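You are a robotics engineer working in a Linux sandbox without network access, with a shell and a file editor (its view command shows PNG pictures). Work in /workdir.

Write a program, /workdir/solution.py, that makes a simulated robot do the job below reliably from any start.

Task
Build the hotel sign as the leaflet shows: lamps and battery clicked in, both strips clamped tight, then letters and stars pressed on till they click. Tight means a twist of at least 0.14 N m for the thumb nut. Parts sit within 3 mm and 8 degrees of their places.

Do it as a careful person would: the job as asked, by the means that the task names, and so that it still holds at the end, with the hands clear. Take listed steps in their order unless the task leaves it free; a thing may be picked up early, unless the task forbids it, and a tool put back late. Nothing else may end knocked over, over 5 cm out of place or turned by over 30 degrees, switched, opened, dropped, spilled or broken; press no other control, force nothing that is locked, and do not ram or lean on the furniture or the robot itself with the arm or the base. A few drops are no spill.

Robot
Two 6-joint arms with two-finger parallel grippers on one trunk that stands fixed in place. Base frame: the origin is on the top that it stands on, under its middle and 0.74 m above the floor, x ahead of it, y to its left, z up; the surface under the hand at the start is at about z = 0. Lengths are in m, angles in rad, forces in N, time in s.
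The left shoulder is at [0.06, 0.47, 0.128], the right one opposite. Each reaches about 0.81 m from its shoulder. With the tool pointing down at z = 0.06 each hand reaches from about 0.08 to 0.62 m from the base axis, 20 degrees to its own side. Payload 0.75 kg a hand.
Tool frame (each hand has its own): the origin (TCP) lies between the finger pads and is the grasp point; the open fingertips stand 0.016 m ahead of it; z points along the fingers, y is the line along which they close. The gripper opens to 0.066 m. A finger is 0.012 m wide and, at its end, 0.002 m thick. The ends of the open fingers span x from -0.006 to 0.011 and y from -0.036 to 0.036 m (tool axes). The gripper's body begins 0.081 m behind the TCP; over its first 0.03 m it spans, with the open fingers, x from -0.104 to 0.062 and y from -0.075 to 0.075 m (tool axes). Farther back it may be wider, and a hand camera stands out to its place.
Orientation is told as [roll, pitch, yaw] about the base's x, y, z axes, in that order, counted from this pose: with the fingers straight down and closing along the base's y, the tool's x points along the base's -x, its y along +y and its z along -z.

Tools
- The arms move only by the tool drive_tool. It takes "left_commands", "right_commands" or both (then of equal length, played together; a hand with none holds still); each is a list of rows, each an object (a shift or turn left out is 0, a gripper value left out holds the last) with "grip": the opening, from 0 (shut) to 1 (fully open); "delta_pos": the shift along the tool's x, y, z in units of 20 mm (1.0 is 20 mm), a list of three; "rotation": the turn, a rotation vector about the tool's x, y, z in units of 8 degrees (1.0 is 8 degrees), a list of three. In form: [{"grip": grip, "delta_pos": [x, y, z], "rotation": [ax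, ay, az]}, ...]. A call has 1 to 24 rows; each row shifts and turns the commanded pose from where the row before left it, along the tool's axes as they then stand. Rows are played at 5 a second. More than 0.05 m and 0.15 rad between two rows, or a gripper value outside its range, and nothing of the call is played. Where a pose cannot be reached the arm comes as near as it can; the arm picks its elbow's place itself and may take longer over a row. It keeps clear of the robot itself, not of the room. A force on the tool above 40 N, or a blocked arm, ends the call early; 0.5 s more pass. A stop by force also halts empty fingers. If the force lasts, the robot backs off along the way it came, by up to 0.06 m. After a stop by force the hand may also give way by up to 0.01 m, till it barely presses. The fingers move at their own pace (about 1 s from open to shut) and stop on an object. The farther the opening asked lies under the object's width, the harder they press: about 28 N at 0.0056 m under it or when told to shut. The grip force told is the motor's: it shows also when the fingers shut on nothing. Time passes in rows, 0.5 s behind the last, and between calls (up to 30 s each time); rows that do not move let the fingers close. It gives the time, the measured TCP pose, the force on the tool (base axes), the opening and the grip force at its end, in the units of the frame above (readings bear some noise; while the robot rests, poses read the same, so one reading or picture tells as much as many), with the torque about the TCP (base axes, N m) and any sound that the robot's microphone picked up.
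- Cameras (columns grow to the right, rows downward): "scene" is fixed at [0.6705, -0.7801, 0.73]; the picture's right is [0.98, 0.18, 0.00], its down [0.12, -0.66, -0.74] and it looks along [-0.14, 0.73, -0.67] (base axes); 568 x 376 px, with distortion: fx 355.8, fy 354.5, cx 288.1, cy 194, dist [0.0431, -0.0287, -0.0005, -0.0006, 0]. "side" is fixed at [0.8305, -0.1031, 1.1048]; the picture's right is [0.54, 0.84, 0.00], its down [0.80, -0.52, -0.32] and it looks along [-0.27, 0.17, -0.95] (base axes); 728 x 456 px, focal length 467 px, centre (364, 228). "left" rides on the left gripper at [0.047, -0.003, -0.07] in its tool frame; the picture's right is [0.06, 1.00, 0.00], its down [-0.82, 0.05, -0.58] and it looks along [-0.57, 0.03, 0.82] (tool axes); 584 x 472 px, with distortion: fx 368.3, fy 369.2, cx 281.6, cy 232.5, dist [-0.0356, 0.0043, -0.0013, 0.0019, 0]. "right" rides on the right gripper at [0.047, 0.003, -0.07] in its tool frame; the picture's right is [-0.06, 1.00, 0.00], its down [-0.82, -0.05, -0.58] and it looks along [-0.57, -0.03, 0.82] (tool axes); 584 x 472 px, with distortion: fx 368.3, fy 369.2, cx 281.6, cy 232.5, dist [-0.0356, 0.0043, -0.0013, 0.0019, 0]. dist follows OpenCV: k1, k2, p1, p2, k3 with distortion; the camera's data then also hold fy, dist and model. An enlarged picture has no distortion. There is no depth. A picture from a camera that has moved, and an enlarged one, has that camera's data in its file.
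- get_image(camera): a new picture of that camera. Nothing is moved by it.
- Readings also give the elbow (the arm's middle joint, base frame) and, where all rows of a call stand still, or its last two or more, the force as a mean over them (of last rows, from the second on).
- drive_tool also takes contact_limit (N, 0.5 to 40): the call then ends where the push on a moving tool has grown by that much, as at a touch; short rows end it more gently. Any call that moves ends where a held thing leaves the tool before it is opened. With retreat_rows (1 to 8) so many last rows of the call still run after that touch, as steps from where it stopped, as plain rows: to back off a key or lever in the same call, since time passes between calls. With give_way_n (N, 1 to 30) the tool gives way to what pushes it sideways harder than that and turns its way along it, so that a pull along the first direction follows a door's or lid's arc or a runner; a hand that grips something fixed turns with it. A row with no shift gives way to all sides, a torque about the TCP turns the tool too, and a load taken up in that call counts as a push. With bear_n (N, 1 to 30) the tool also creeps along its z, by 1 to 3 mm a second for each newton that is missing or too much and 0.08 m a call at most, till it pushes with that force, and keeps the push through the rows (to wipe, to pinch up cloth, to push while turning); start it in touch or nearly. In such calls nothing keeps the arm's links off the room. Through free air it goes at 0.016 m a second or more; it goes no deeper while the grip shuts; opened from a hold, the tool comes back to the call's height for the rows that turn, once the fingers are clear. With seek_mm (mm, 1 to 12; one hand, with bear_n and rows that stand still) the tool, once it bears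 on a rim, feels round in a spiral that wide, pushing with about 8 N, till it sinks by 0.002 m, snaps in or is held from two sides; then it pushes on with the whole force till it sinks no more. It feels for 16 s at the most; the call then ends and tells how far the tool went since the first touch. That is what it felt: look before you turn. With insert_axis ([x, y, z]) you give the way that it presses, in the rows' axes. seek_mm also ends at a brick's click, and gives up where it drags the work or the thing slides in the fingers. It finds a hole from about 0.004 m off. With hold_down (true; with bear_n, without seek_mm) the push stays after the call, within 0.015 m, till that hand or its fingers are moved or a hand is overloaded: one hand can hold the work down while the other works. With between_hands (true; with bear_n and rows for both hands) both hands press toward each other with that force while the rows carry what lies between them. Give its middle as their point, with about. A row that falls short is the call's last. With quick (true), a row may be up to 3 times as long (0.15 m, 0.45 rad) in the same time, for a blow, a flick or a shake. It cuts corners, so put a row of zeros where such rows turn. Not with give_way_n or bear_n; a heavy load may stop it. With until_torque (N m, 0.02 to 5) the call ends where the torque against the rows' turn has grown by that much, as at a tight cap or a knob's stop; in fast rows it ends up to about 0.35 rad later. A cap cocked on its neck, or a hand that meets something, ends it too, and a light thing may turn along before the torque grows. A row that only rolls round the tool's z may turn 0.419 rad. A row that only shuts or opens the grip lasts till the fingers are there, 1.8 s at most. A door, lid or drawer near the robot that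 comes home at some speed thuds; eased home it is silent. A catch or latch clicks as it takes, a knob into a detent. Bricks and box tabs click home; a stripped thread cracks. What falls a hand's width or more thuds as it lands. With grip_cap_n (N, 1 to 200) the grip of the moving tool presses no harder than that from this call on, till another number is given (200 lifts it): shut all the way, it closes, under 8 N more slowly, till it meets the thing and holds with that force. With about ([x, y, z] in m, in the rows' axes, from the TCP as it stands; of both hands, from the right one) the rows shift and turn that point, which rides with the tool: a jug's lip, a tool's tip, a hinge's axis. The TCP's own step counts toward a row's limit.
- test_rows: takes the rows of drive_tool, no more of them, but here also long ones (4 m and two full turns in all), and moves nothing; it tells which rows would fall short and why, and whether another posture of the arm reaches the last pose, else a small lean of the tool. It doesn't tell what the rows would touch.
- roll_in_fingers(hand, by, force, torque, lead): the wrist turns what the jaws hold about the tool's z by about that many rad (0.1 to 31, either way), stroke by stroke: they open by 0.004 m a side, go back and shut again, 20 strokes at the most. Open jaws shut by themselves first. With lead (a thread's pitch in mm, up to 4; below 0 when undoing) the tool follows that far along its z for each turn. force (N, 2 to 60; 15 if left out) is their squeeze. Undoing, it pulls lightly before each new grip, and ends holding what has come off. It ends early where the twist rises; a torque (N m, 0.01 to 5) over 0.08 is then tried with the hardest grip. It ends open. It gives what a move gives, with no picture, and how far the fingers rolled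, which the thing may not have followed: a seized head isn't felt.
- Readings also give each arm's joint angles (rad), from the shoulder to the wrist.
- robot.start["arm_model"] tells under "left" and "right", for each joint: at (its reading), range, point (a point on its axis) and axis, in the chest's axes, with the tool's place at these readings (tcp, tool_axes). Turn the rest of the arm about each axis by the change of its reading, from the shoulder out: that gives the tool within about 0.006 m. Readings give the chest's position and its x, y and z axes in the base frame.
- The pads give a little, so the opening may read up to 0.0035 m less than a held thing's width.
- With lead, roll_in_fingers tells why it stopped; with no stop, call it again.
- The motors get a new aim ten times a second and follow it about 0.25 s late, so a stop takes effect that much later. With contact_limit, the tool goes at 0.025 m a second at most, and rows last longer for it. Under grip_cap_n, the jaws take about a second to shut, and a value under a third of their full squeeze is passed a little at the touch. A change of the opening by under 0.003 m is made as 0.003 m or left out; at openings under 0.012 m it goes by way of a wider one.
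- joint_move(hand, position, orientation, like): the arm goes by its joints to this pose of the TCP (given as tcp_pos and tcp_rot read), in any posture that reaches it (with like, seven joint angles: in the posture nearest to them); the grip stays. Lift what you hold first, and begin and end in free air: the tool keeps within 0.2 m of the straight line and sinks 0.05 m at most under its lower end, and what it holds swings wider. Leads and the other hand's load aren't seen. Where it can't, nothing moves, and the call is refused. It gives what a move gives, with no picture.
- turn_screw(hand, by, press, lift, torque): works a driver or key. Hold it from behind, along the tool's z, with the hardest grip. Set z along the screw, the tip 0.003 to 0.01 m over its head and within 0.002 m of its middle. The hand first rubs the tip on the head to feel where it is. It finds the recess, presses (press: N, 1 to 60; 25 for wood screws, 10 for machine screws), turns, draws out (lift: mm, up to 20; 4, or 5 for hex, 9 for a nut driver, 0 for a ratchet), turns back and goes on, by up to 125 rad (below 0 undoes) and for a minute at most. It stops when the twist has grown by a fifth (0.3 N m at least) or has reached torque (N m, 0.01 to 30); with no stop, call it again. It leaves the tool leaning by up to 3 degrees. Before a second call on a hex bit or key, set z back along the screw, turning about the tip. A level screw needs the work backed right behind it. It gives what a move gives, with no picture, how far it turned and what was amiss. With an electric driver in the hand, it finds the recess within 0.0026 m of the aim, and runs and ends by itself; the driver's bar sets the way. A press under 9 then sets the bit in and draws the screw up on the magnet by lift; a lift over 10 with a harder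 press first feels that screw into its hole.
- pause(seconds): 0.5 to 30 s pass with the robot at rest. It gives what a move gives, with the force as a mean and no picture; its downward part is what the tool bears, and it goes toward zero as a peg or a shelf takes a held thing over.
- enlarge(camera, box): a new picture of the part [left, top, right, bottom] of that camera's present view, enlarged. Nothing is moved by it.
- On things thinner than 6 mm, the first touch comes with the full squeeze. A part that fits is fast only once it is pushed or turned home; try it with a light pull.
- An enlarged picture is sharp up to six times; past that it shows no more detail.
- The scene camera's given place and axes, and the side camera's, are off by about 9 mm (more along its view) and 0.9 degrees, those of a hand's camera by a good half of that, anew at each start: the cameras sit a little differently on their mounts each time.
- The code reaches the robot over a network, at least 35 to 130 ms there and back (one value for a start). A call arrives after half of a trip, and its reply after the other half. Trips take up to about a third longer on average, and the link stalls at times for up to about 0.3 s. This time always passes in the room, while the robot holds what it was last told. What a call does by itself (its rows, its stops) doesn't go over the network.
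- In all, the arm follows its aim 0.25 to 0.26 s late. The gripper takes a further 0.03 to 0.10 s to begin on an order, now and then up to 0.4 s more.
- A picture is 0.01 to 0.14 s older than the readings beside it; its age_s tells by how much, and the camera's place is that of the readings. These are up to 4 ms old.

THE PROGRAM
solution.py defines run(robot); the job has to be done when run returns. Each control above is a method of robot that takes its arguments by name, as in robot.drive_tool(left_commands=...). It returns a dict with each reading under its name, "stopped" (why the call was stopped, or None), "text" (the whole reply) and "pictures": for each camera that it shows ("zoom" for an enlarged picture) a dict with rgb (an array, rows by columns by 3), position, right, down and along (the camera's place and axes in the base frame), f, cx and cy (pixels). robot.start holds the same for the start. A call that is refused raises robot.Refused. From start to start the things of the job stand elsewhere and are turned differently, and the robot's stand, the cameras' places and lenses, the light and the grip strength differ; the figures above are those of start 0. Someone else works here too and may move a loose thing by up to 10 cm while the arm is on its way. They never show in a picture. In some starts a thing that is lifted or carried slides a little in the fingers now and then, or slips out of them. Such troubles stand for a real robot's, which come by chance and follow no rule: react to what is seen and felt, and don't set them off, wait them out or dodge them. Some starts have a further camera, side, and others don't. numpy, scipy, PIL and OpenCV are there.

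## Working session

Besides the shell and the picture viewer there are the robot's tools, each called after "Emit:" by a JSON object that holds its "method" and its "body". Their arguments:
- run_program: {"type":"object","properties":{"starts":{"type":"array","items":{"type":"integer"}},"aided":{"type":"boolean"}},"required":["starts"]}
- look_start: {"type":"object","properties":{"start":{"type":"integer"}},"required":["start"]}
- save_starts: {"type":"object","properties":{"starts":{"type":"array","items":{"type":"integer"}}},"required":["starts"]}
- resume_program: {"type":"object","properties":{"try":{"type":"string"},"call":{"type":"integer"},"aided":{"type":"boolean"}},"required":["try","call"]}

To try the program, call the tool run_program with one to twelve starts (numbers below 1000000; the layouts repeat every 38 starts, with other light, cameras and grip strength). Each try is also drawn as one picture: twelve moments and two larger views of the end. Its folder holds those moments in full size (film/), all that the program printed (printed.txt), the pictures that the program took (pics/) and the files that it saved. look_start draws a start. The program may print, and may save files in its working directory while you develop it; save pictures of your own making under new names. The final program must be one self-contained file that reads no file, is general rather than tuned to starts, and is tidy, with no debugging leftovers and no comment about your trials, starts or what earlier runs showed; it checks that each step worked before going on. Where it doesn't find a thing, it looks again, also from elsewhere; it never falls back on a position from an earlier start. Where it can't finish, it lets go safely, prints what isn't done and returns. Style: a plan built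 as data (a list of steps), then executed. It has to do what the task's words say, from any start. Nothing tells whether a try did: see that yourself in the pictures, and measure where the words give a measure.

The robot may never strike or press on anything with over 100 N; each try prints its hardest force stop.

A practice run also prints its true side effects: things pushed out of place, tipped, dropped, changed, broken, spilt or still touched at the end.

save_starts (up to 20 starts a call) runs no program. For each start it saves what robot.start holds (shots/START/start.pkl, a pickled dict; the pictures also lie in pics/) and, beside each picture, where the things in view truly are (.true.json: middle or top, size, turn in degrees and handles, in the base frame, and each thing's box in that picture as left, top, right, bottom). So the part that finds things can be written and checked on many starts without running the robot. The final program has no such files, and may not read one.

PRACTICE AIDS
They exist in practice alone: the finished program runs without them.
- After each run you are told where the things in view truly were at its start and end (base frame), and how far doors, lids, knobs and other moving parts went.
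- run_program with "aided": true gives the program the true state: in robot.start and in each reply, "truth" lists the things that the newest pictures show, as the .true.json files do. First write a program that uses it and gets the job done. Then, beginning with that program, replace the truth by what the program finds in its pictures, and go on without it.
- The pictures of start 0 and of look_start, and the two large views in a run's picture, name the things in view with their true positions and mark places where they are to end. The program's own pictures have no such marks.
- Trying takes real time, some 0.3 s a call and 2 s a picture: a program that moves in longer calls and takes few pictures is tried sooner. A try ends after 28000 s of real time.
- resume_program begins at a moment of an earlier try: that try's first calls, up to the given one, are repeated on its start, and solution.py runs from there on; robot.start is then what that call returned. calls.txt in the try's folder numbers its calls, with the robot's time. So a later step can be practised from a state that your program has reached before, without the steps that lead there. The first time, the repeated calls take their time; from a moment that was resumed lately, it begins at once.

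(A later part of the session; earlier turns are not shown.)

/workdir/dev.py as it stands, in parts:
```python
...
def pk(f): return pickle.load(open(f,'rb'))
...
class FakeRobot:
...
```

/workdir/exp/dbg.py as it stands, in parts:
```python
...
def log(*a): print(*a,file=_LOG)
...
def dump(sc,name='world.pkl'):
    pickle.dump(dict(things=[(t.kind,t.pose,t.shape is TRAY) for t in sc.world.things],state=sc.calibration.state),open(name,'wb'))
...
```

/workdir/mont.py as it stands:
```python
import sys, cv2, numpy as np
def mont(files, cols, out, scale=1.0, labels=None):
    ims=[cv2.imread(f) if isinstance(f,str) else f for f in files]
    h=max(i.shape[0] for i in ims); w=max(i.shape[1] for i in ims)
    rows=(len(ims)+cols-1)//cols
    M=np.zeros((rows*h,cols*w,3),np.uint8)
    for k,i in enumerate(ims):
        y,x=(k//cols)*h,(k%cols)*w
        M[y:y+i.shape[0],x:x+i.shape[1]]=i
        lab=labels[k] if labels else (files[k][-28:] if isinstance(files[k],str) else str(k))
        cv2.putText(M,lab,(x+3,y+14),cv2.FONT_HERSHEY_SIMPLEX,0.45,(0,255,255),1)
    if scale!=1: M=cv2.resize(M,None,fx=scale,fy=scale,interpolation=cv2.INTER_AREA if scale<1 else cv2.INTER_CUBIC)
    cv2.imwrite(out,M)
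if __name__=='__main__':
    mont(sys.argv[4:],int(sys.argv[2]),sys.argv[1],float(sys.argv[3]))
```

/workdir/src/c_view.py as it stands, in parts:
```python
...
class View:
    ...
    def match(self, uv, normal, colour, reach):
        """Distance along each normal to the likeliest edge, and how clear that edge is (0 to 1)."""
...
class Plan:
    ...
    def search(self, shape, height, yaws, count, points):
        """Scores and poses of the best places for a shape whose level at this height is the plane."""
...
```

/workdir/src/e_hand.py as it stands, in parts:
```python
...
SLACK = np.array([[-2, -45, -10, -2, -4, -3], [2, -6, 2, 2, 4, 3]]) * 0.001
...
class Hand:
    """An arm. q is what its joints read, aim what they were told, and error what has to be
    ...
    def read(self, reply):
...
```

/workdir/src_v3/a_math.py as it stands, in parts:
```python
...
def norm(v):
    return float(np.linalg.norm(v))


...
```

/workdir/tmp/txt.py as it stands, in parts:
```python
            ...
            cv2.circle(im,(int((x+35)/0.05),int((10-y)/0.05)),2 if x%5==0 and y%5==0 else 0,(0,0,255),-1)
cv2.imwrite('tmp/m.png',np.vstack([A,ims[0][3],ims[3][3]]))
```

```bash
cd /workdir && cat > tmp/lags.py <<'E'
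from dev import *
import re
rows=[]
for run in sorted(glob.glob('runs/0[12][0-9]_start*')):
    if int(run[5:8])<17 or int(run[5:8])==20: continue
    try: L=open(run+'/log.txt').read().split('\n')
    except: continue
    n=int(run.split('start')[1])
    hs={h[0]:Hand(FakeRobot(n%38),h) for h in('left','right')}
    q={k:h.q.copy() for k,h in hs.items()}; lag={k:np.zeros(6) for k in hs}
    for l in L:
        m=re.match(r'\s+([lr]) (\w+) #(\d+) t (\S+) tip \[(.*?)\] dq \[(.*?)\] lag \[(.*?)\] F \[(.*?)\] Mz (\S+) w (\S+) (\S+)(.*)',l)
        if not m: continue
        k=m[1]; dq=np.array(m[6].split(),float); lg=np.array(m[7].split(),float); q[k]=q[k]+dq/1000
        rows.append(dict(run=run[5:],h=k,op=m[2],call=int(m[3]),q=q[k].copy(),dq=dq,lag0=lag[k],lag=lg,F=np.array(m[8].split(),float),stop='stopped' in m[12],tip=np.array(m[5].split(),float))); lag[k]=lg
pickle.dump(rows,open('tmp/lags.pkl','wb')); print(len(rows))
E
python3 tmp/lags.py; cat > tmp/lags2.py <<'E'
from dev import *
rows=pk('tmp/lags.pkl')
def canvas(items,xr,yr,title,w=440,h=300):
    im=np.full((h,w,3),255,np.uint8)
    for y in np.arange(np.ceil(yr[0]/10)*10,yr[1],10):
        Y=int((yr[1]-y)/(yr[1]-yr[0])*h); cv2.line(im,(0,Y),(w,Y),(200,200,200) if y else (0,0,0)); cv2.putText(im,str(int(y)),(0,Y),0,0.35,(0,0,0))
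    for x,y,c in items: cv2.circle(im,(int((x-xr[0])/(xr[1]-xr[0])*w),int((yr[1]-y)/(yr[1]-yr[0])*h)),2,c,-1)
    cv2.putText(im,title+' x:%s'%(xr,),(30,12),0,0.42,(0,0,0)); return im
ims=[]
R=[r for r in rows if r['op']=='inch' and not r['stop']]
for j in (2,3,4):
    col=lambda r:(0,0,255) if r['dq'][j]>2.5 else (255,0,0) if r['dq'][j]<-2.5 else (0,180,0)
    ims.append([canvas([(r['dq'][j],r['lag'][j],col(r)) for r in R],(-50,50),(-35,25),'j%d lag vs dq'%j),
     canvas([(np.sin(r['q'][1]+r['q'][2]),r['lag'][j],col(r)) for r in R],(0.6,1.02),(-35,25),'vs sin(q1+q2)'),
     canvas([(sorted(set(x['run'] for x in R)).index(r['run'])+0.4*(r['h']=='r')+np.random.rand()*0.3,r['lag'][j],col(r)) for r in R],(-1,20),(-35,25),'by run')])
cv2.imwrite('tmp/m.png',np.vstack([np.hstack(r) for r in ims])); print(sorted(set(x['run'] for x in R)),len(R))
E
python3 tmp/lags2.py
```

```text
2620
['019_start27', '019_start3', '019_start37', '021_start1', '021_start27', '021_start3', '021_start5'] 340
```

View /workdir/tmp/m.png

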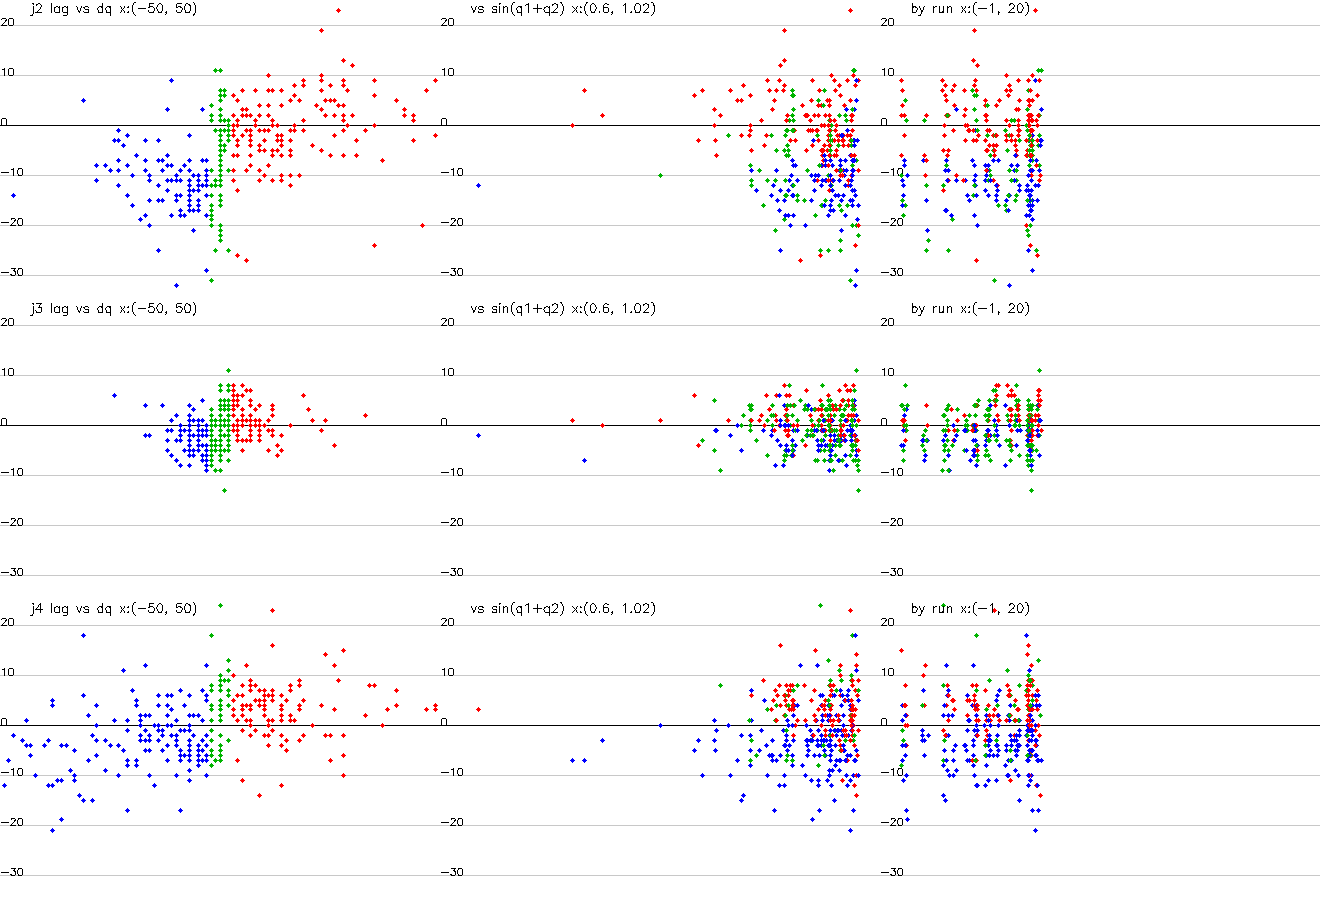

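```bash
cd /workdir && cat > tmp/ent.py <<'E'
import re,glob,sys
for run in sys.argv[1:]:
    L=open(run+'/log.txt').read().split('\n'); kind=''
    for i,l in enumerate(L):
        if l.startswith('STEP'): kind=l.split(' call')[0].split()[-1]
        if ' bear ' in l and 'sight' in L[i-1]:
            j=i; F=[];z=[]; snap=False
            while ' bear ' in L[j]:
                F.append(re.search(r'F \[(.*?)\]',L[j])[1].split()[2]); z.append(re.search(r'tip \[(.*?)\]',L[j])[1].split()[2]); snap|='snap' in L[j]; j+=1
            z0=re.search(r'tip \[(.*?)\]',L[i-2])
            print(run[5:],kind,'SNAP' if snap else 'fail',re.search(r'rel (\[.*?\])',L[i-1])[1],'F',','.join(F),'dz',[round(float(a)-float(z0[1].split()[2]),1) for a in z] if z0 else '',(re.search(r'rel (\[.*?\])',L[j]) or [0,''])[1])
E
python3 tmp/ent.py runs/019_* runs/021_* | cut -c1-220
```

```text
019_start27 lamp SNAP [ 0.1 -0.4  5.9 -0.4 -0.6 -0.1] F 11.5,14.6,2.8 dz [-2.7, -5.1, -5.7] [-0.1  0.   0.9 -1.6 -0.2  0.5]
019_start27 lamp fail [-1.8 -0.   8.1  0.9  0.2 -0.5] F 12.4,16.7,26.3,31.6,33.6,38.2,3.5 dz [1.3, 0.7, 1.0, -0.9, -1.6, -3.4, -3.5] [-1.8  0.1  7.8  1.8 -1.  -0.3]
019_start27 lamp fail [-0.8  0.4  8.8  1.4 -0.1 -0.3] F 13.6,14.9,27.,30.7,35.8,37.3,4.3 dz [0.2, 0.2, 0.5, -0.1, -1.5, -2.6, -2.6] [-1.9  0.4  7.7  2.5  0.4 -0. ]
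019_start27 lamp fail [ 0.9 -0.   8.8  2.6 -0.3  0.3] F 11.1,20.3,21.9,33.,35.5,33.4,3.9 dz [-0.2, -0.5, -0.2, -0.2, -1.3, -5.1, -4.4] [ 1.  -0.2  8.9  3.7 -0.6  0.3]
019_start3 lamp SNAP [-0.7 -0.6  5.  -4.6  1.2  0.3] F 10.,15.5,23.8,4.8 dz [-0.2, -3.6, -5.2, -6.1] [-1.  -1.9 -1.4 -7.   3.2 -0.7]
019_start3 lamp SNAP [-0.1  1.   7.4  0.6  0.8 -0.2] F 10.1,16.5,5.7 dz [0.2, -4.9, -5.2] [-0.1 -0.2  1.3  1.1  0.1  0.5]
019_start37 lamp SNAP [-1.7  0.4  7.9  0.8 -0.  -0.1] F 10.1,14.4,29.4,-0.1 dz [-3.1, -7.7, -9.4, -8.9] [ 0.3  0.3  0.4  1.2 -0.8  0.1]
019_start37 lamp SNAP [ 0.6  0.4  7.1  0.2 -0.8 -0.2] F 11.6,14.6,27.,4.8 dz [-0.3, -3.7, -6.4, -5.3] [ 0.5  0.2  1.   0.  -0.5 -0.2]
019_start37 lamp SNAP [ 0.9 -0.1  6.9 -0.4  0.9 -0. ] F 7.,14.8,21.6,4.8 dz [-0.5, -3.4, -6.4, -5.5] [ 0.7 -0.3  0.6 -0.4 -0.  -0.1]
019_start37 lamp SNAP [ 0.3 -0.7  7.1 -0.6 -0.5  0.2] F 9.4,16.7,26.,4.2 dz [0.7, -2.5, -4.7, -5.3] [ 0.2  0.1  0.8 -0.6 -0.1  0.2]
019_start37 battery SNAP [ 0.1  0.3  4.8  3.  -1.2  0.2] F 7.1,17.4,28.,6. dz [-1.7, -6.5, -8.1, -7.9] [ 0.6  2.1 -2.   5.1 -2.9 -0.2]
021_start1 lamp SNAP [-0.8 -0.5  6.5 -0.3  0.7 -0.3] F 10.6,15.3,28.5,7.7 dz [-0.4, -4.5, -6.3, -6.4] [-0.8 -0.2  0.6 -0.1  0.2 -0.5]
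021_start1 lamp SNAP [ 0.   0.1  6.1 -0.3  0.5 -0.5] F 8.9,17.,-0.5 dz [-2.1, -5.5, -6.1] [ 0.1  0.1 -0.2 -0.9  0.2 -0.8]
021_start1 lamp SNAP [-0.1  1.1  6.6  1.4  0.5 -0.3] F 8.5,13.8,26.1,3.3 dz [-2.0, -6.1, -8.4, -8.4] [ 0.   0.1 -0.   1.9  0.3  0.7]
021_start1 lamp SNAP [ 0.3  0.1  4.8 -0.2  0.5  0.3] F 10.6,15.4,-0.5 dz [-1.3, -4.1, -5.4] [ 0.3  0.2 -0.2 -0.6  0.3  0.1]
021_start1 battery fail [ 2.4 -1.7  5.3 -0.4 -0.9 -0.1] F 12.7,17.1,21.5,30.2,31.4,34.,4.8 dz [-0.4, -1.0, -2.4, -3.2, -3.4, -13.0, -13.1] [ 0.1  0.2  5.8 -3.3  0.3  0.7]
021_start1 battery fail [ 1.7 -1.   6.1 -1.3 -0.1  0.4] F 10.3,22.5,27.9,29.1,33.7,5.5,3.7 dz [-0.9, -1.0, -1.1, -1.2, -1.3, 0.2, 0.3] [ 2.1  0.   6.1  0.2 -0.2  3. ]
021_start1 battery fail [ 2.9 -1.4  6.3 -0.8 -1.4  0.3] F 10.7,20.1,24.5,30.4,32.9,40.,3.4 dz [-0.8, -1.5, -1.5, -1.6, -2.2, -0.8, -0.8] [ 3.7 -0.5  6.2 -2.6 -0.7  3.8]
021_start1 battery fail [ 0.6 -0.7  6.2 -0.7 -0.8  0.2] F 11.3,23.8,23.8,28.4,34.4,5.4,4.9 dz [0.5, 0.5, 0.5, -0.9, -1.1, 1.7, 0.0] [ 0.5 -0.6  6.5  0.4 -0.9  1.9]
021_start1 battery fail [ 1.1  0.6  6.5 -0.4 -1.6  0.2] F 13.9,19.1,23.8,30.,5.,3. dz [-0.7, -0.8, -0.8, -1.0, -0.6, -0.6] [ 0.5  1.4  6.4  1.  -1.5  1.8]
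021_start1 battery fail [ 0.4 -4.7  6.6 -3.9 -2.   0.2] F 11.4,20.2,24.4,35.5,32.8,38.2,4.3 dz [-0.3, -0.3, -0.3, -0.3, -0.5, 0.4, 0.5] [ 1.1 -3.3  6.6 -4.  -1.4  3.7]
021_start27 lamp SNAP [ 0.3 -0.5  5.7 -0.2  0.  -0.2] F 9.2,14.3,-0.8 dz [-1.2, -6.3, -6.5] [-0.4  0.  -0.1 -1.6  0.8  0.3]
021_start27 lamp SNAP [ 0.2 -0.4  5.5 -0.6 -0.4  0.1] F 9.7,16.6,8.2 dz [-0.3, -4.9, -5.5] [ 0.4  0.3 -0.2 -0.9  0.   0.2]
021_start27 lamp SNAP [-0.  -0.8  6.4 -0.3 -0.4  0.2] F 10.,16.7,3. dz [-1.1, -3.8, -4.8] [-0.   0.1  0.7  0.1 -0.7 -0. ]
021_start27 lamp SNAP [ 0.2 -0.5  4.9 -0.4 -0.9 -0. ] F 13.2,17.4,24.9,5.8 dz [-1.8, -3.8, -5.6, -5.3] [ 0.6  0.4  0.1  3.3 -3.9 -1.3]
021_start27 battery SNAP [-0.3  0.8  5.5  0.2  0.7 -0.2] F 9.2,16.,20.6,1.4 dz [1.3, -1.4, -4.2, -4.3] [-0.2 -0.  -0.6  1.7  0.7  0.7]
021_start3 lamp SNAP [ 0.6 -1.   7.9  0.6  0.1 -0.1] F 8.3,15.3,8.7 dz [-0.8, -5.3, -5.4] [ 1.  -1.8  2.3 -0.2  0.   0. ]
021_start3 lamp SNAP [ 0.1 -0.4  5.4 -0.1 -0.2  0.2] F 10.8,14.2,5.4 dz [-0.4, -4.5, -4.5] [ 0.1  0.2 -0.1 -0.6 -0.6  0.1]
021_start3 lamp SNAP [ 0.2 -0.8  5.9 -1.  -0.9 -0.2] F 9.3,15.8,20.5,2.7 dz [-0.7, -3.3, -6.9, -6.9] [ 0.3 -0.1 -0.4  0.2 -1.3 -1.6]
021_start3 lamp SNAP [ 0.2 -0.5  6.9 -0.1  0.7  0.1] F 6.9,16.7,25.6,3.7 dz [-1.5, -2.8, -6.8, -7.0] [ 0.4 -0.3 -0.5 -2.7 -1.  -0.8]
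021_start3 battery SNAP [-0.1  1.   5.5  0.8  0.8 -0.3] F 5.2,17.4,22.8,4.8 dz [-0.5, -4.0, -6.9, -6.9] [-0.1 -0.5 -1.2  0.5  0.6 -0.2]
021_start5 lamp SNAP [-0.1 -0.2  5.8 -0.2  0.2  0.1] F 11.2,15.8,1.6 dz [-0.8, -6.1, -6.6] [0.1 0.2 0.4 0.  0.4 0.2]
021_start5 lamp SNAP [-0.3 -0.5  5.6 -0.2 -1.5 -0.2] F 8.3,16.8,24.9,8. dz [-1.1, -5.1, -6.3, -6.7] [-0.1 -0.4 -0.4 -3.1  0.6  1.1]
021_start5 lamp fail [ 1.6 -2.1  9.7 -0.1  0.4  0.2] F 8.9,23.2,29.,29.3,1.6,5.5 dz [-4.5, -5.0, -6.8, -6.8, -8.2, -7.8] [-1.4 -0.9  6.4 -3.5 -0.5  1.9]
021_start5 lamp SNAP [-0.  -0.3  6.3  0.2  1.1  0.2] F 13.5,16.2,6.8 dz [-2.4, -6.4, -6.0] [ 0.  -0.4 -0.6 -0.3  1.7  0. ]
021_start5 lamp SNAP [-0.1  0.   4.7 -0.4 -0.5  0.3] F 10.8,15.,1.5 dz [-0.9, -5.4, -6.2] [-0.2  0.1 -0.3 -0.5 -0.4  0.3]
021_start5 battery SNAP [-0.2  0.5  4.5  0.1  0.7  0.4] F 10.3,15.8,19.2,1. dz [-1.8, -2.7, -7.3, -7.4] [-0.   0.1 -0.9  1.7  0.3  0.8]
```

```bash
cd /workdir && cat > tmp/slid.py <<'E'
import re,glob,sys
import numpy as np
for run in sys.argv[1:]:
    L=open(run+'/log.txt').read().split('\n'); kind='';K=None; ops=[]; n=0
    for i,l in enumerate(L):
        if ' route ' in l: kind=l.split('[')[0].split('route')[1]; K=None; n+=1
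        m=re.match(r'\s+[lr] (\w+) #(\d+)',l)
        if m: ops.append(m[1]+m[2])
        if 'left the tool' in l: print(run[5:],kind,'LEFT',ops[-2:])
        m=re.search(r' K \[(.*?)\]',l)
        if m:
            k=np.array(m[1].split(),float)
            if K is not None and np.linalg.norm(k-K)>1.5 and not any('bear' in o for o in ops): print(run[5:],kind,np.round(k-K,1),ops)
            K=k; ops=[]
    print(run,n,'picks')
E
python3 tmp/slid.py runs/019_* runs/021_*
```

```text
runs/019_start27 5 picks
019_start3  lamp  [-1.6 -0.2  0.6] ['inch70']
runs/019_start3 9 picks
019_start37  lamp  [0.4 0.  1.7] ['glide107']
019_start37  lamp  LEFT ['grip223', 'glide224']
runs/019_start37 8 picks
021_start1  battery  LEFT ['grip243', 'glide244']
021_start1  battery  [-1.2  0.   3.1] ['glide262']
021_start1  battery  [-0.3 -0.1  2.2] ['glide264']
runs/021_start1 9 picks
runs/021_start27 15 picks
021_start3  bar  LEFT ['grip396', 'glide397']
runs/021_start3 18 picks
021_start5  lamp  [ 0.4 -0.   1.6] ['glide105']
021_start5  battery  LEFT ['jump343']
021_start5  battery  [-0.5 -0.1  3.9] ['jump361']
runs/021_start5 19 picks
```

```bash
cd /workdir && cat > tmp/lags3.py <<'E'
from dev import *
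rows=pk('tmp/lags.pkl')
for j in (2,3,4,5):
    way={}; X=[];Y=[];meta=[]
    for r in rows:
        key=(r['run'],r['h']); w=way.get(key,0)
        cmd=r['dq'][j]+r['lag'][j]-r['lag0'][j]
        d=np.sign(cmd) if abs(cmd)>1.5 else 0
        if r['op']=='inch' and not r['stop'] and d and abs(cmd)>4 and abs(r['F'][2])<6:
            X.append([1,d,w,r['lag0'][j],cmd,np.sin(r['q'][1]+r['q'][2])-0.95,1/r['q'][2]-1]); Y.append(r['lag'][j]); meta.append(r['q'][2])
        if d: way[key]=d
    X=np.array(X);Y=np.array(Y);meta=np.array(meta)
    for cols in ([0,1],[0,1,2,3],[0,1,2,3,4],[0,1,2,3,4,5,6]):
        c=np.linalg.lstsq(X[:,cols],Y,rcond=None)[0]; e=Y-X[:,cols]@c
        print(j,len(Y),cols,c,'sd %.1f'%e.std(),' elbow<0.8: %.1f  >1: %.1f'%(e[meta<0.8].std(),e[meta>1].std()))
    band=(SLACK[1]-SLACK[0])[j]*400
    print('  current rule sd/rms %.1f'%np.sqrt(np.mean((Y-X[:,3]-(X[:,1]-X[:,2])*band)**2)))
E
python3 tmp/lags3.py
```

```text
2 230 [0, 1] [-7.14  6.22] sd 6.5  elbow<0.8: 8.6  >1: 4.6
2 230 [0, 1, 2, 3] [-4.7   6.1  -1.27  0.38] sd 6.0  elbow<0.8: 7.8  >1: 4.3
2 230 [0, 1, 2, 3, 4] [-4.78  4.57 -1.07  0.4   0.08] sd 5.9  elbow<0.8: 7.7  >1: 4.3
2 230 [0, 1, 2, 3, 4, 5, 6] [ -4.64   4.4   -1.15   0.39   0.09 -10.02  -0.34] sd 5.9  elbow<0.8: 7.7  >1: 4.2
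  current rule sd/rms 7.2
3 177 [0, 1] [-0.49  2.6 ] sd 3.2  elbow<0.8: 3.5  >1: 3.2
3 177 [0, 1, 2, 3] [-0.29  2.23 -0.95  0.49] sd 2.9  elbow<0.8: 2.8  >1: 2.9
3 177 [0, 1, 2, 3, 4] [-0.28  1.81 -0.98  0.5   0.05] sd 2.9  elbow<0.8: 2.8  >1: 2.9
3 177 [0, 1, 2, 3, 4, 5, 6] [-0.12  1.66 -0.91  0.49  0.07 13.3  -1.11] sd 2.8  elbow<0.8: 2.6  >1: 2.9
  current rule sd/rms 3.3
4 251 [0, 1] [0.65 3.82] sd 5.3  elbow<0.8: 6.6  >1: 3.6
4 251 [0, 1, 2, 3] [ 0.46  3.52 -0.86  0.2 ] sd 5.2  elbow<0.8: 6.4  >1: 3.8
4 251 [0, 1, 2, 3, 4] [ 0.57  2.19 -0.9   0.22  0.07] sd 5.1  elbow<0.8: 6.2  >1: 3.8
4 251 [0, 1, 2, 3, 4, 5, 6] [ 0.65  2.19 -0.9   0.22  0.07  8.6  -0.6 ] sd 5.1  elbow<0.8: 6.2  >1: 3.8
  current rule sd/rms 6.9
5 149 [0, 1] [0.1 2.9] sd 3.5  elbow<0.8: 3.5  >1: 3.8
5 149 [0, 1, 2, 3] [ 0.13  2.83 -1.18  0.38] sd 3.2  elbow<0.8: 3.3  >1: 3.4
5 149 [0, 1, 2, 3, 4] [ 0.13  2.8  -1.19  0.38  0.  ] sd 3.2  elbow<0.8: 3.3  >1: 3.4
5 149 [0, 1, 2, 3, 4, 5, 6] [ 0.07  2.76 -1.18  0.38  0.   -4.97  0.25] sd 3.2  elbow<0.8: 3.3  >1: 3.4
  current rule sd/rms 4.0
```

```bash
cd /workdir && ls && wc -l src/* exp/* && cat src/a_math.py src/e_hand.py
```

```text
__pycache__
ba.py
ba2.py
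ba3.py
ba4.py
dev.py
err1.py
exp
lay.py
lay2.py
mk.sh
mont.py
pics
rect.py
runs
shots
sl.sh
solution.py
src
src_old
src_v2
src_v3
start0
tmp
   117 src/a_math.py
   125 src/b_shape.py
   230 src/c_view.py
   149 src/d_models.py
   289 src/e_hand.py
   229 src/f_world.py
   184 src/g_scout.py
   331 src/h_plan.py
   393 src/i_build.py
    59 src/j_run.py
    65 exp/base.py
   131 exp/dbg.py
    26 exp/e1.py
    24 exp/e10.py
     2 exp/e11.py
    13 exp/e2.py
    17 exp/e3.py
    23 exp/e4.py
    32 exp/e5.py
    23 exp/e6.py
    25 exp/e7.py
    14 exp/e8.py
    36 exp/e9.py
    71 exp/hand.py
    27 exp/lift.py
     1 exp/none.py
  2636 total
import math
from collections import namedtuple
from functools import partial

import numpy as np
import cv2
from scipy import ndimage
from scipy.spatial.transform import Rotation

cv2.setNumThreads(1)

MM = 0.001
DEG = math.pi / 180
TURN = 2 * math.pi
UP = np.array([0.0, 0.0, 1.0])
DOWN = np.diag([-1.0, 1.0, -1.0])


# ---------------------------------------------------------------- frames

def about(axis, angle):
    R, i, j = np.zeros(np.shape(angle) + (3, 3)), (axis + 1) % 3, (axis + 2) % 3
    c, s = np.cos(angle), np.sin(angle)
    R[..., axis, axis], R[..., i, i], R[..., j, j], R[..., j, i], R[..., i, j] = 1, c, c, s, -s
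    return R


rx, ry, rz = (partial(about, axis) for axis in range(3))


def rexp(v):
    return cv2.Rodrigues(np.array(v, float))[0]


def rlog(R):
    return Rotation.from_matrix(R).as_rotvec()


def stack(*parts):
    return np.stack(np.broadcast_arrays(*parts), -1)


def every(*values):
    """All combinations of these values, as one flat array for each."""
    return [a.ravel() for a in np.meshgrid(*values, indexing="ij")]


def frame(R=np.eye(3), p=(0, 0, 0)):
    T = np.zeros(np.broadcast_shapes(R.shape[:-2], np.shape(p)[:-1]) + (4, 4))
    T[..., :3, :3], T[..., :3, 3], T[..., 3, 3] = R, p, 1
    return T


def flat(x, y, z=0.0, yaw=0.0):
    return frame(rz(yaw), stack(x, y, z))


def inv(T):
    R = np.swapaxes(T[..., :3, :3], -1, -2)
    return frame(R, -(R @ T[..., :3, 3:])[..., 0])


def apply(T, P):
    if T.ndim == 2:
        return np.asarray(P, float) @ T[:3, :3].T + T[:3, 3]
    return np.asarray(P, float) @ np.swapaxes(T[..., :3, :3], -1, -2) + T[..., None, :3, 3]


def shifted(T, d):
    return frame(T[..., :3, :3], T[..., :3, 3] + d)


def nudge(d):
    return frame(rexp(d[3:]), d[:3])


def offset(A, B):
    """Shift and turn that lead from frame A to frame B, in A's axes."""
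    D = inv(A) @ B
    return np.r_[D[:3, 3], rlog(D[:3, :3])]


def norm(v):
    return float(np.linalg.norm(v))


def unit(v):
    return v / np.maximum(np.linalg.norm(v, axis=-1, keepdims=True), 1e-12)


def wrap(a, period=TURN):
    return (a + period / 2) % period - period / 2


def yaw_of(T):
    return math.atan2(T[1, 0] - T[0, 1], T[0, 0] + T[1, 1])


def tilt_of(T):
    return math.acos(np.clip(T[2, 2], -1, 1))


def spread(shift, turn):
    """Covariance of a pose from its shifts in mm and its turns in degrees."""
    return np.diag(np.r_[np.ones(3) * shift * MM, np.ones(3) * turn * DEG] ** 2)


def skew(v):
    return np.array([[0, -v[2], v[1]], [v[2], 0, -v[0]], [-v[1], v[0], 0]])


def carry(cov, T):
    """Covariance of a frame that is fixed at T in the frame whose covariance is cov."""
    Rt = T[:3, :3].T
    J = np.block([[Rt, -Rt @ skew(T[:3, 3])], [np.zeros((3, 3)), Rt]])
    return J @ cov @ J.T



# ---------------------------------------------------------------- arms

OPEN = 66 * MM
JOINTS = [0, 1, 3, 4, 5, 6]
LOW = np.array([-3.0, -1.0, 0.16, -3.0, 0.25, -3.0])
HIGH = np.array([3.0, 1.39, 2.5, 3.0, 2.17, 3.0])
STIFFNESS = np.array([80.0, 230, 400, 25, 100, 8])
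GIVE = np.array([2, 5, 20, 4, 14, 4]) * 0.001
SLACK = np.array([[-2, -45, -10, -2, -4, -3], [2, -6, 2, 2, 4, 3]]) * 0.001


def tool_at(tip, yaw, lean=0.0):
    """The tool's frame with the fingertips at tip; a lean above 0 swings the camera overhead."""
    R = rz(yaw) @ DOWN @ ry(lean)
    return frame(R, np.asarray(tip, float) - R @ TIP)


def above(T, height):
    """The tool drawn back from T: straight up at first, then along its fingers."""
    return shifted(T, UP * height - max(height - 0.03, 0) * T[..., :3, 2] * (1, 1, 0))


def gripper_points():
    """Points on the shut gripper, the finger that each rides on, and the margin that it stands for."""
    rows = []
    for z in (15.5, 11, 6, 0, -7, -15, -25, -38, -52, -66):
        back = 15.5 - z
        for x in np.linspace(-1.1 - 0.34 * back, 9.2 + 0.2 * back, 3):
            rows += [(x, k * (2.2 + 0.39 * back), z, k, (back > 12) + 2 * (back > 35)) for k in (-1, 1)]
    rows += [(x, 0, 15.5, k, 0) for x in (-1.1, 9.2) for k in (-1, 1)]
    rows += [(x, y, -81, 0, 4) for x in np.linspace(-104, 62, 8) for y in np.linspace(-75, 75, 7)]
    rows += [(x, y, -58, 0, 3) for x in (40, 52, 64) for y in (-22, -8, 8, 22)]
    rows = np.array(rows)
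    return rows[:, :3] * MM, rows[:, 3:4], rows[:, 4].astype(int)


GRIPPER = gripper_points()


class Hand:
    """An arm. q is what its joints read, aim what they were told, and error what has to be
    added to q to give the tool's true pose; lag is how far they stay behind going down and up."""

    def __init__(self, robot, name):
        self.robot, self.name = robot, name
        model, picture = robot.start["arm_model"][name], robot.start["pictures"][name]
        point, chest = np.array(model["point"]), UP * robot.start["chest position"][2]
        self.shoulder = point[1] + chest
        self.links = norm(point[3] - point[1]), norm(point[5] - point[3]), norm(model["tcp"] - point[5])
        q = self.ik(frame(np.array(model["tool_axes"]).T, model["tcp"] + chest))
        self.zero = q - np.array(model["at"])[JOINTS] * self.signs(q, model)
        self.sign = self.signs(q, model)
        self.heard = ""
        self.read(robot.start)
        self.aim, self.way, self.synced = self.q.copy(), np.zeros(6), False
        self.lag = SLACK.copy()
        self.error, self.side = np.zeros(6), np.sign(self.shoulder[1])
        self.load, self.hold, self.held, self.support, self.parked = None, None, 0.0, 0.0, False
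        self.mount = self.find_mount(picture)

    def signs(self, q, model):
        axes = self.jacobian(q)[3:].T @ self.fk(q)[:3, :3].T
        return np.sign((axes * np.array(model["axis"])[JOINTS]).sum(1))

    def find_mount(self, picture):
        """The camera's true place on the gripper, from where the fingers show in its picture."""
        told = inv(self.tcp) @ View.told(picture)
        view = View(picture, told)
        view.rgb = 16 * np.sqrt(np.maximum(view.rgb, 0))
        fit = view.track(finger_shape(self.width / MM), np.eye(4), carry(spread(6, 0.35), inv(told)))
        return inv(fit.pose) @ told

    def read(self, reply):
        name = self.name
        self.reply = reply
        turn = Rotation.from_euler("xyz", reply[name + "_tcp_rot"]).as_matrix()
        self.tcp = frame(turn @ DOWN, reply[name + "_tcp_pos"])
        self.q = self.zero + self.sign * np.array(reply[name + "_joint angles"])[JOINTS]
        self.width = reply[name + "_width"]
        self.force = np.array(reply.get(name + "_mean force", reply[name + "_force"]))
        self.heard += reply.get("heard", "")

    # kinematics

    def ik(self, T):
        a, b, c = self.links
        x, y, z = np.moveaxis(T[..., :3, 3] - c * T[..., :3, 2] - self.shoulder, -1, 0)
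        waist, out = np.arctan2(y, x), np.hypot(x, y)
        elbow = np.arccos(np.clip((out ** 2 + z ** 2 - a * a - b * b) / (2 * a * b), -1, 1))
        shoulder = np.arctan2(out, z) - np.arctan2(b * np.sin(elbow), a + b * np.cos(elbow))
        M = ry(-shoulder - elbow) @ rz(-waist) @ T[..., :3, :3]
        return stack(waist, shoulder, elbow, np.arctan2(M[..., 1, 2], M[..., 0, 2]),
                     np.arccos(np.clip(M[..., 2, 2], -1, 1)), np.arctan2(M[..., 2, 1], -M[..., 2, 0]))

    def fk(self, q):
        a, b, c = self.links
        q = np.moveaxis(q, -1, 0)
        upper = rz(q[0]) @ ry(q[1])
        fore = upper @ ry(q[2])
        R = fore @ rz(q[3]) @ ry(q[4]) @ rz(q[5])
        return frame(R, self.shoulder + a * upper[..., 2] + b * fore[..., 2] + c * R[..., 2])

    def spheres(self, q):
        """Middles and radii of spheres that enclose the arm's links."""
        upper = rz(q[..., 0]) @ ry(q[..., 1])
        elbow = self.shoulder + self.links[0] * upper[..., 2]
        knee = self.shoulder + 0.3 * (upper @ ry(-math.atan2(0.06, 0.3)))[..., 2]
        wrist = elbow + self.links[1] * (upper @ ry(q[..., 2]))[..., 2]
        tool = self.fk(q)
        chain = ((self.shoulder, knee, np.linspace(0.4, 1, 11), 0.034), (knee, elbow, (0.5, 1), 0.05),
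                 (elbow, wrist, (0.08, 0.16), 0.045), (elbow, wrist, np.linspace(0.25, 1, 10), 0.036),
                 (wrist, tool[..., :3, 3], (0.15, 0.3, 0.45), 0.04))
        middles = [a + t * (b - a) for a, b, steps, _ in chain for t in steps]
        return np.stack(middles, -2), np.array([r for _, _, steps, r in chain for _ in steps])

    def jacobian(self, q):
        T = self.fk(q)
        return np.array([offset(T, moved) / 1e-5 for moved in self.fk(q + 1e-5 * np.eye(6))]).T

    def joints_for(self, T):
        return np.clip(self.ik(T) - self.error, LOW, HIGH)

    def strain(self, T):
        """How badly a pose suits the arm: 0 at ease, about 1 nearly stretched, infinite out of reach."""
        exact = self.ik(T)
        q = exact - self.error
        room = np.minimum(np.minimum(q - LOW, HIGH - q).min(-1), exact[..., 2] - 0.15)
        cost = np.maximum(0.9 - exact[..., 2], 0) ** 2 * 3 + np.maximum(0.12 - room, 0) * 8
        return np.where(room > 0, cost, np.inf)

    @property
    def pose(self):
        return self.fk(self.q + self.error)

    @property
    def tip(self):
        return apply(self.pose, TIP)

    # moving

    def jump(self, q):
        """Go by the joints; this also sets anew what they were told."""
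        T = self.fk(q)
        reading = np.zeros(7)
        reading[JOINTS] = (q - self.zero) * self.sign
        turn = Rotation.from_matrix(T[:3, :3] @ DOWN).as_euler("xyz")
        try:
            self.read(self.robot.joint_move(hand=self.name, position=T[:3, 3].tolist(),
                                            orientation=turn.tolist(), like=reading.tolist()))
        except self.robot.Refused:
            return self.play([q])
        self.aim, self.way, self.synced = q.copy(), np.sign(q - self.aim), not self.reply["stopped"]
        return self.reply

    def play(self, aims, grip=None, **options):
        """Send the joints through these aims, in as many rows as that takes."""
        rows, last = [], self.aim
        for aim in aims:
            most = 0.4 if np.array_equal(aim[:5], last[:5]) else 0.13
            for count in range(1, 200):
                poses = self.fk(np.linspace(last, aim, count + 1))
                steps = np.array(list(map(offset, poses, poses[1:])))
                if (np.linalg.norm(steps.reshape(-1, 2, 3), axis=2) < (0.04, most)).all() \
                        and np.abs(aim - last).max() < 0.4 * count:
                    break
            for step in steps:
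                step = (step / np.repeat([0.02, 8 * DEG], 3)).round(6).tolist()
                rows.append({"delta_pos": step[:3], "rotation": step[3:]})
                if grip is not None:
                    rows[-1]["grip"] = float(np.clip(grip / OPEN, 0, 1))
            self.way = np.where(np.abs(aim - last) > 0.0005, np.sign(aim - last), self.way)
            last = aim
        self.aim = np.array(last)
        for i in range(0, len(rows), 24):
            self.read(self.robot.drive_tool(**{self.name + "_commands": rows[i:i + 24]}, **options))
            if self.reply["stopped"]:
                self.aim, self.synced = self.q + self.lag.mean(0), False
                break
        return self.reply

    def glide(self, *poses, step=0.03, grip=None, **options):
        """Move the tool along straight lines through these poses, making up for the joints' friction."""
        before, path = self.q, [self.q]
        for start, end in zip((self.pose,) + poses, poses):
            d = offset(start, end)
            count = math.ceil(max(norm(d[:3]) / step, norm(d[3:]) / 0.1) - 1e-6)
            path += [self.joints_for(start @ nudge(d * (i + 1) / count)) for i in range(count)]
        aims, lag = [], self.aim - self.q
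        for a, b in zip(path, path[1:]):
            lag = np.where(np.abs(b - a) * len(path) < 0.001, lag, np.where(b > a, self.lag[1], self.lag[0]))
            aims.append(b + lag)
        reply = self.play(aims, grip, **options)
        moved = self.q[1] - before[1]
        if self.synced and not options and abs(moved) > 0.003 and moved * (path[-1] - path[-2])[1] > 0:
            way = int(moved > 0)
            self.lag[way, 1] += 0.5 * np.clip(self.aim[1] - self.q[1] - self.lag[way, 1], -0.008, 0.008)
        return reply

    def levers(self, point):
        """How each joint shifts a point that rides with the tool, and turns the tool (base axes)."""
        J, T = self.jacobian(self.q + self.error), self.pose
        turn = T[:3, :3] @ J[3:]
        return np.vstack([T[:3, :3] @ J[:3] - skew(point - T[:3, 3]) @ turn, turn])

    def inch(self, point, shift, turn=0.0):
        """Shift a point that rides with the tool and turn the tool about the upright, by elbow and
        wrist alone: waist and shoulder stick too much for small steps, so they are left at rest."""
        step = np.r_[0, 0, np.linalg.solve(self.levers(point)[[0, 1, 2, 5], 2:], np.r_[shift, turn])]
        way = np.where(np.abs(step) > 0.001, np.sign(step), self.way)
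        aim = self.aim + step + (way - self.way) * (SLACK[1] - SLACK[0]) * 0.4
        aim = np.clip(aim, self.q + step + SLACK[0] - GIVE, self.q + step + SLACK[1] + GIVE)
        aim[:2] = (self.q + self.lag.mean(0))[:2]
        return self.play([aim, aim])

    def bear(self, point, force):
        """Tell the joints what it takes to meet this force at a point that rides with the tool."""
        aim = self.q + self.lag.mean(0) - self.levers(point)[:3].T @ force / STIFFNESS
        count = math.ceil(norm(offset(self.fk(self.aim), self.fk(aim))[:3]) / 0.01)
        return self.play(list(np.linspace(self.aim, aim, count + 1)[1:]) + [aim] * 3)

    def roll(self, angle, **options):
        aim = np.r_[self.aim[:5], angle]
        return self.play([aim] * 3, **options)

    def grip(self, opening, **options):
        return self.play([self.aim], opening, **options)

    def spread(self):
        if self.width < OPEN - 4 * MM:
            self.grip(OPEN)

    def look(self):
        picture = self.robot.get_image(camera=self.name)["pictures"][self.name]
        view = View(picture, self.pose @ self.mount)
        front, back, heel, ridge = np.array(FINGER) + (0, self.width / MM / 2, 0)
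        outline = np.array([ridge + (ridge - front) * 0.6, front, back, heel + (heel - back) * 0.5])
        for k in (-1, 1):
            uv, side = view.pixels(outline * (MM, k * MM, MM), self.pose), view.c[0] + k * 2000
            cv2.fillPoly(view.free, [np.round(np.vstack([uv, (side, 2000), (side, uv[0, 1])])).astype(np.int32)], 0)
        view.free = cv2.erode(view.free, np.ones((5, 5)))
        return view


class Calibration:
    """Learns the errors of both arms' joints from their views of the case, which lies level."""

    def __init__(self, hands):
        self.state, self.doubt, self.known = np.zeros(15), np.zeros((15, 15)), False
        self.part = {hand: slice(6 * i, 6 * i + 6) for i, hand in enumerate(hands)}
        self.last = {hand: hand.q for hand in hands}
        for hand, own in self.part.items():
            hand.error = self.state[own]
            J = hand.jacobian(hand.ik(tool_at((0.42, 0.55 * hand.shoulder[1], 0.05), 0)))[:3]
            self.doubt[own, own] = np.linalg.inv(np.eye(6) / (3 * DEG) ** 2 + J.T @ J / (6 * MM) ** 2)

    def learn(self, hand, view, fit, touched=True):
        """Take in one fit of the case, set the view's camera right and return the case's pose."""
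        seen, own = inv(view.camera) @ fit.pose, self.part[hand]
        self.doubt[own, own] += np.eye(6) * (0.0008 + 0.004 * norm(hand.q - self.last[hand])) ** 2
        self.doubt[12:, 12:] += touched * np.diag([1.5 * MM, 1.5 * MM, 0.5 * DEG]) ** 2
        self.last[hand], noise = hand.q, 6 * fit.cov + spread(0.3, 0.15)

        def miss(x):
            return offset(hand.fk(hand.q + x[own]) @ hand.mount @ seen, flat(x[12], x[13], 0, x[14]))

        for fresh in (not self.known, True):
            start, doubt = self.state.copy(), self.doubt.copy()
            if fresh:
                start[12:], doubt[12:], doubt[:, 12:] = np.r_[fit.pose[:2, 3], yaw_of(fit.pose)], 0, 0
                doubt[12:, 12:] = np.diag([0.1, 0.1, 1.0]) ** 2
            x = start
            for _ in range(3):
                r = miss(x)
                H = np.array([(miss(x + 1e-5 * e) - r) / 1e-5 for e in np.eye(15)]).T
                r = r + H @ (start - x)
                S = np.linalg.inv(H @ doubt @ H.T + noise)
                x = start - doubt @ H.T @ S @ r
            if r @ S @ r < 25:
                self.state[:], self.doubt, self.known = x, doubt - doubt @ H.T @ S @ H @ doubt, True
                break
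        view.camera = hand.pose @ hand.mount
        return view.camera @ seen

    def unsure(self, hand, T):
        """Covariance of the pose T of a thing at rest as this hand's camera will find it."""
        J, own = hand.jacobian(hand.q + hand.error), self.part[hand]
        return carry(J @ self.doubt[own, own] @ J.T, inv(hand.pose) @ T)
```

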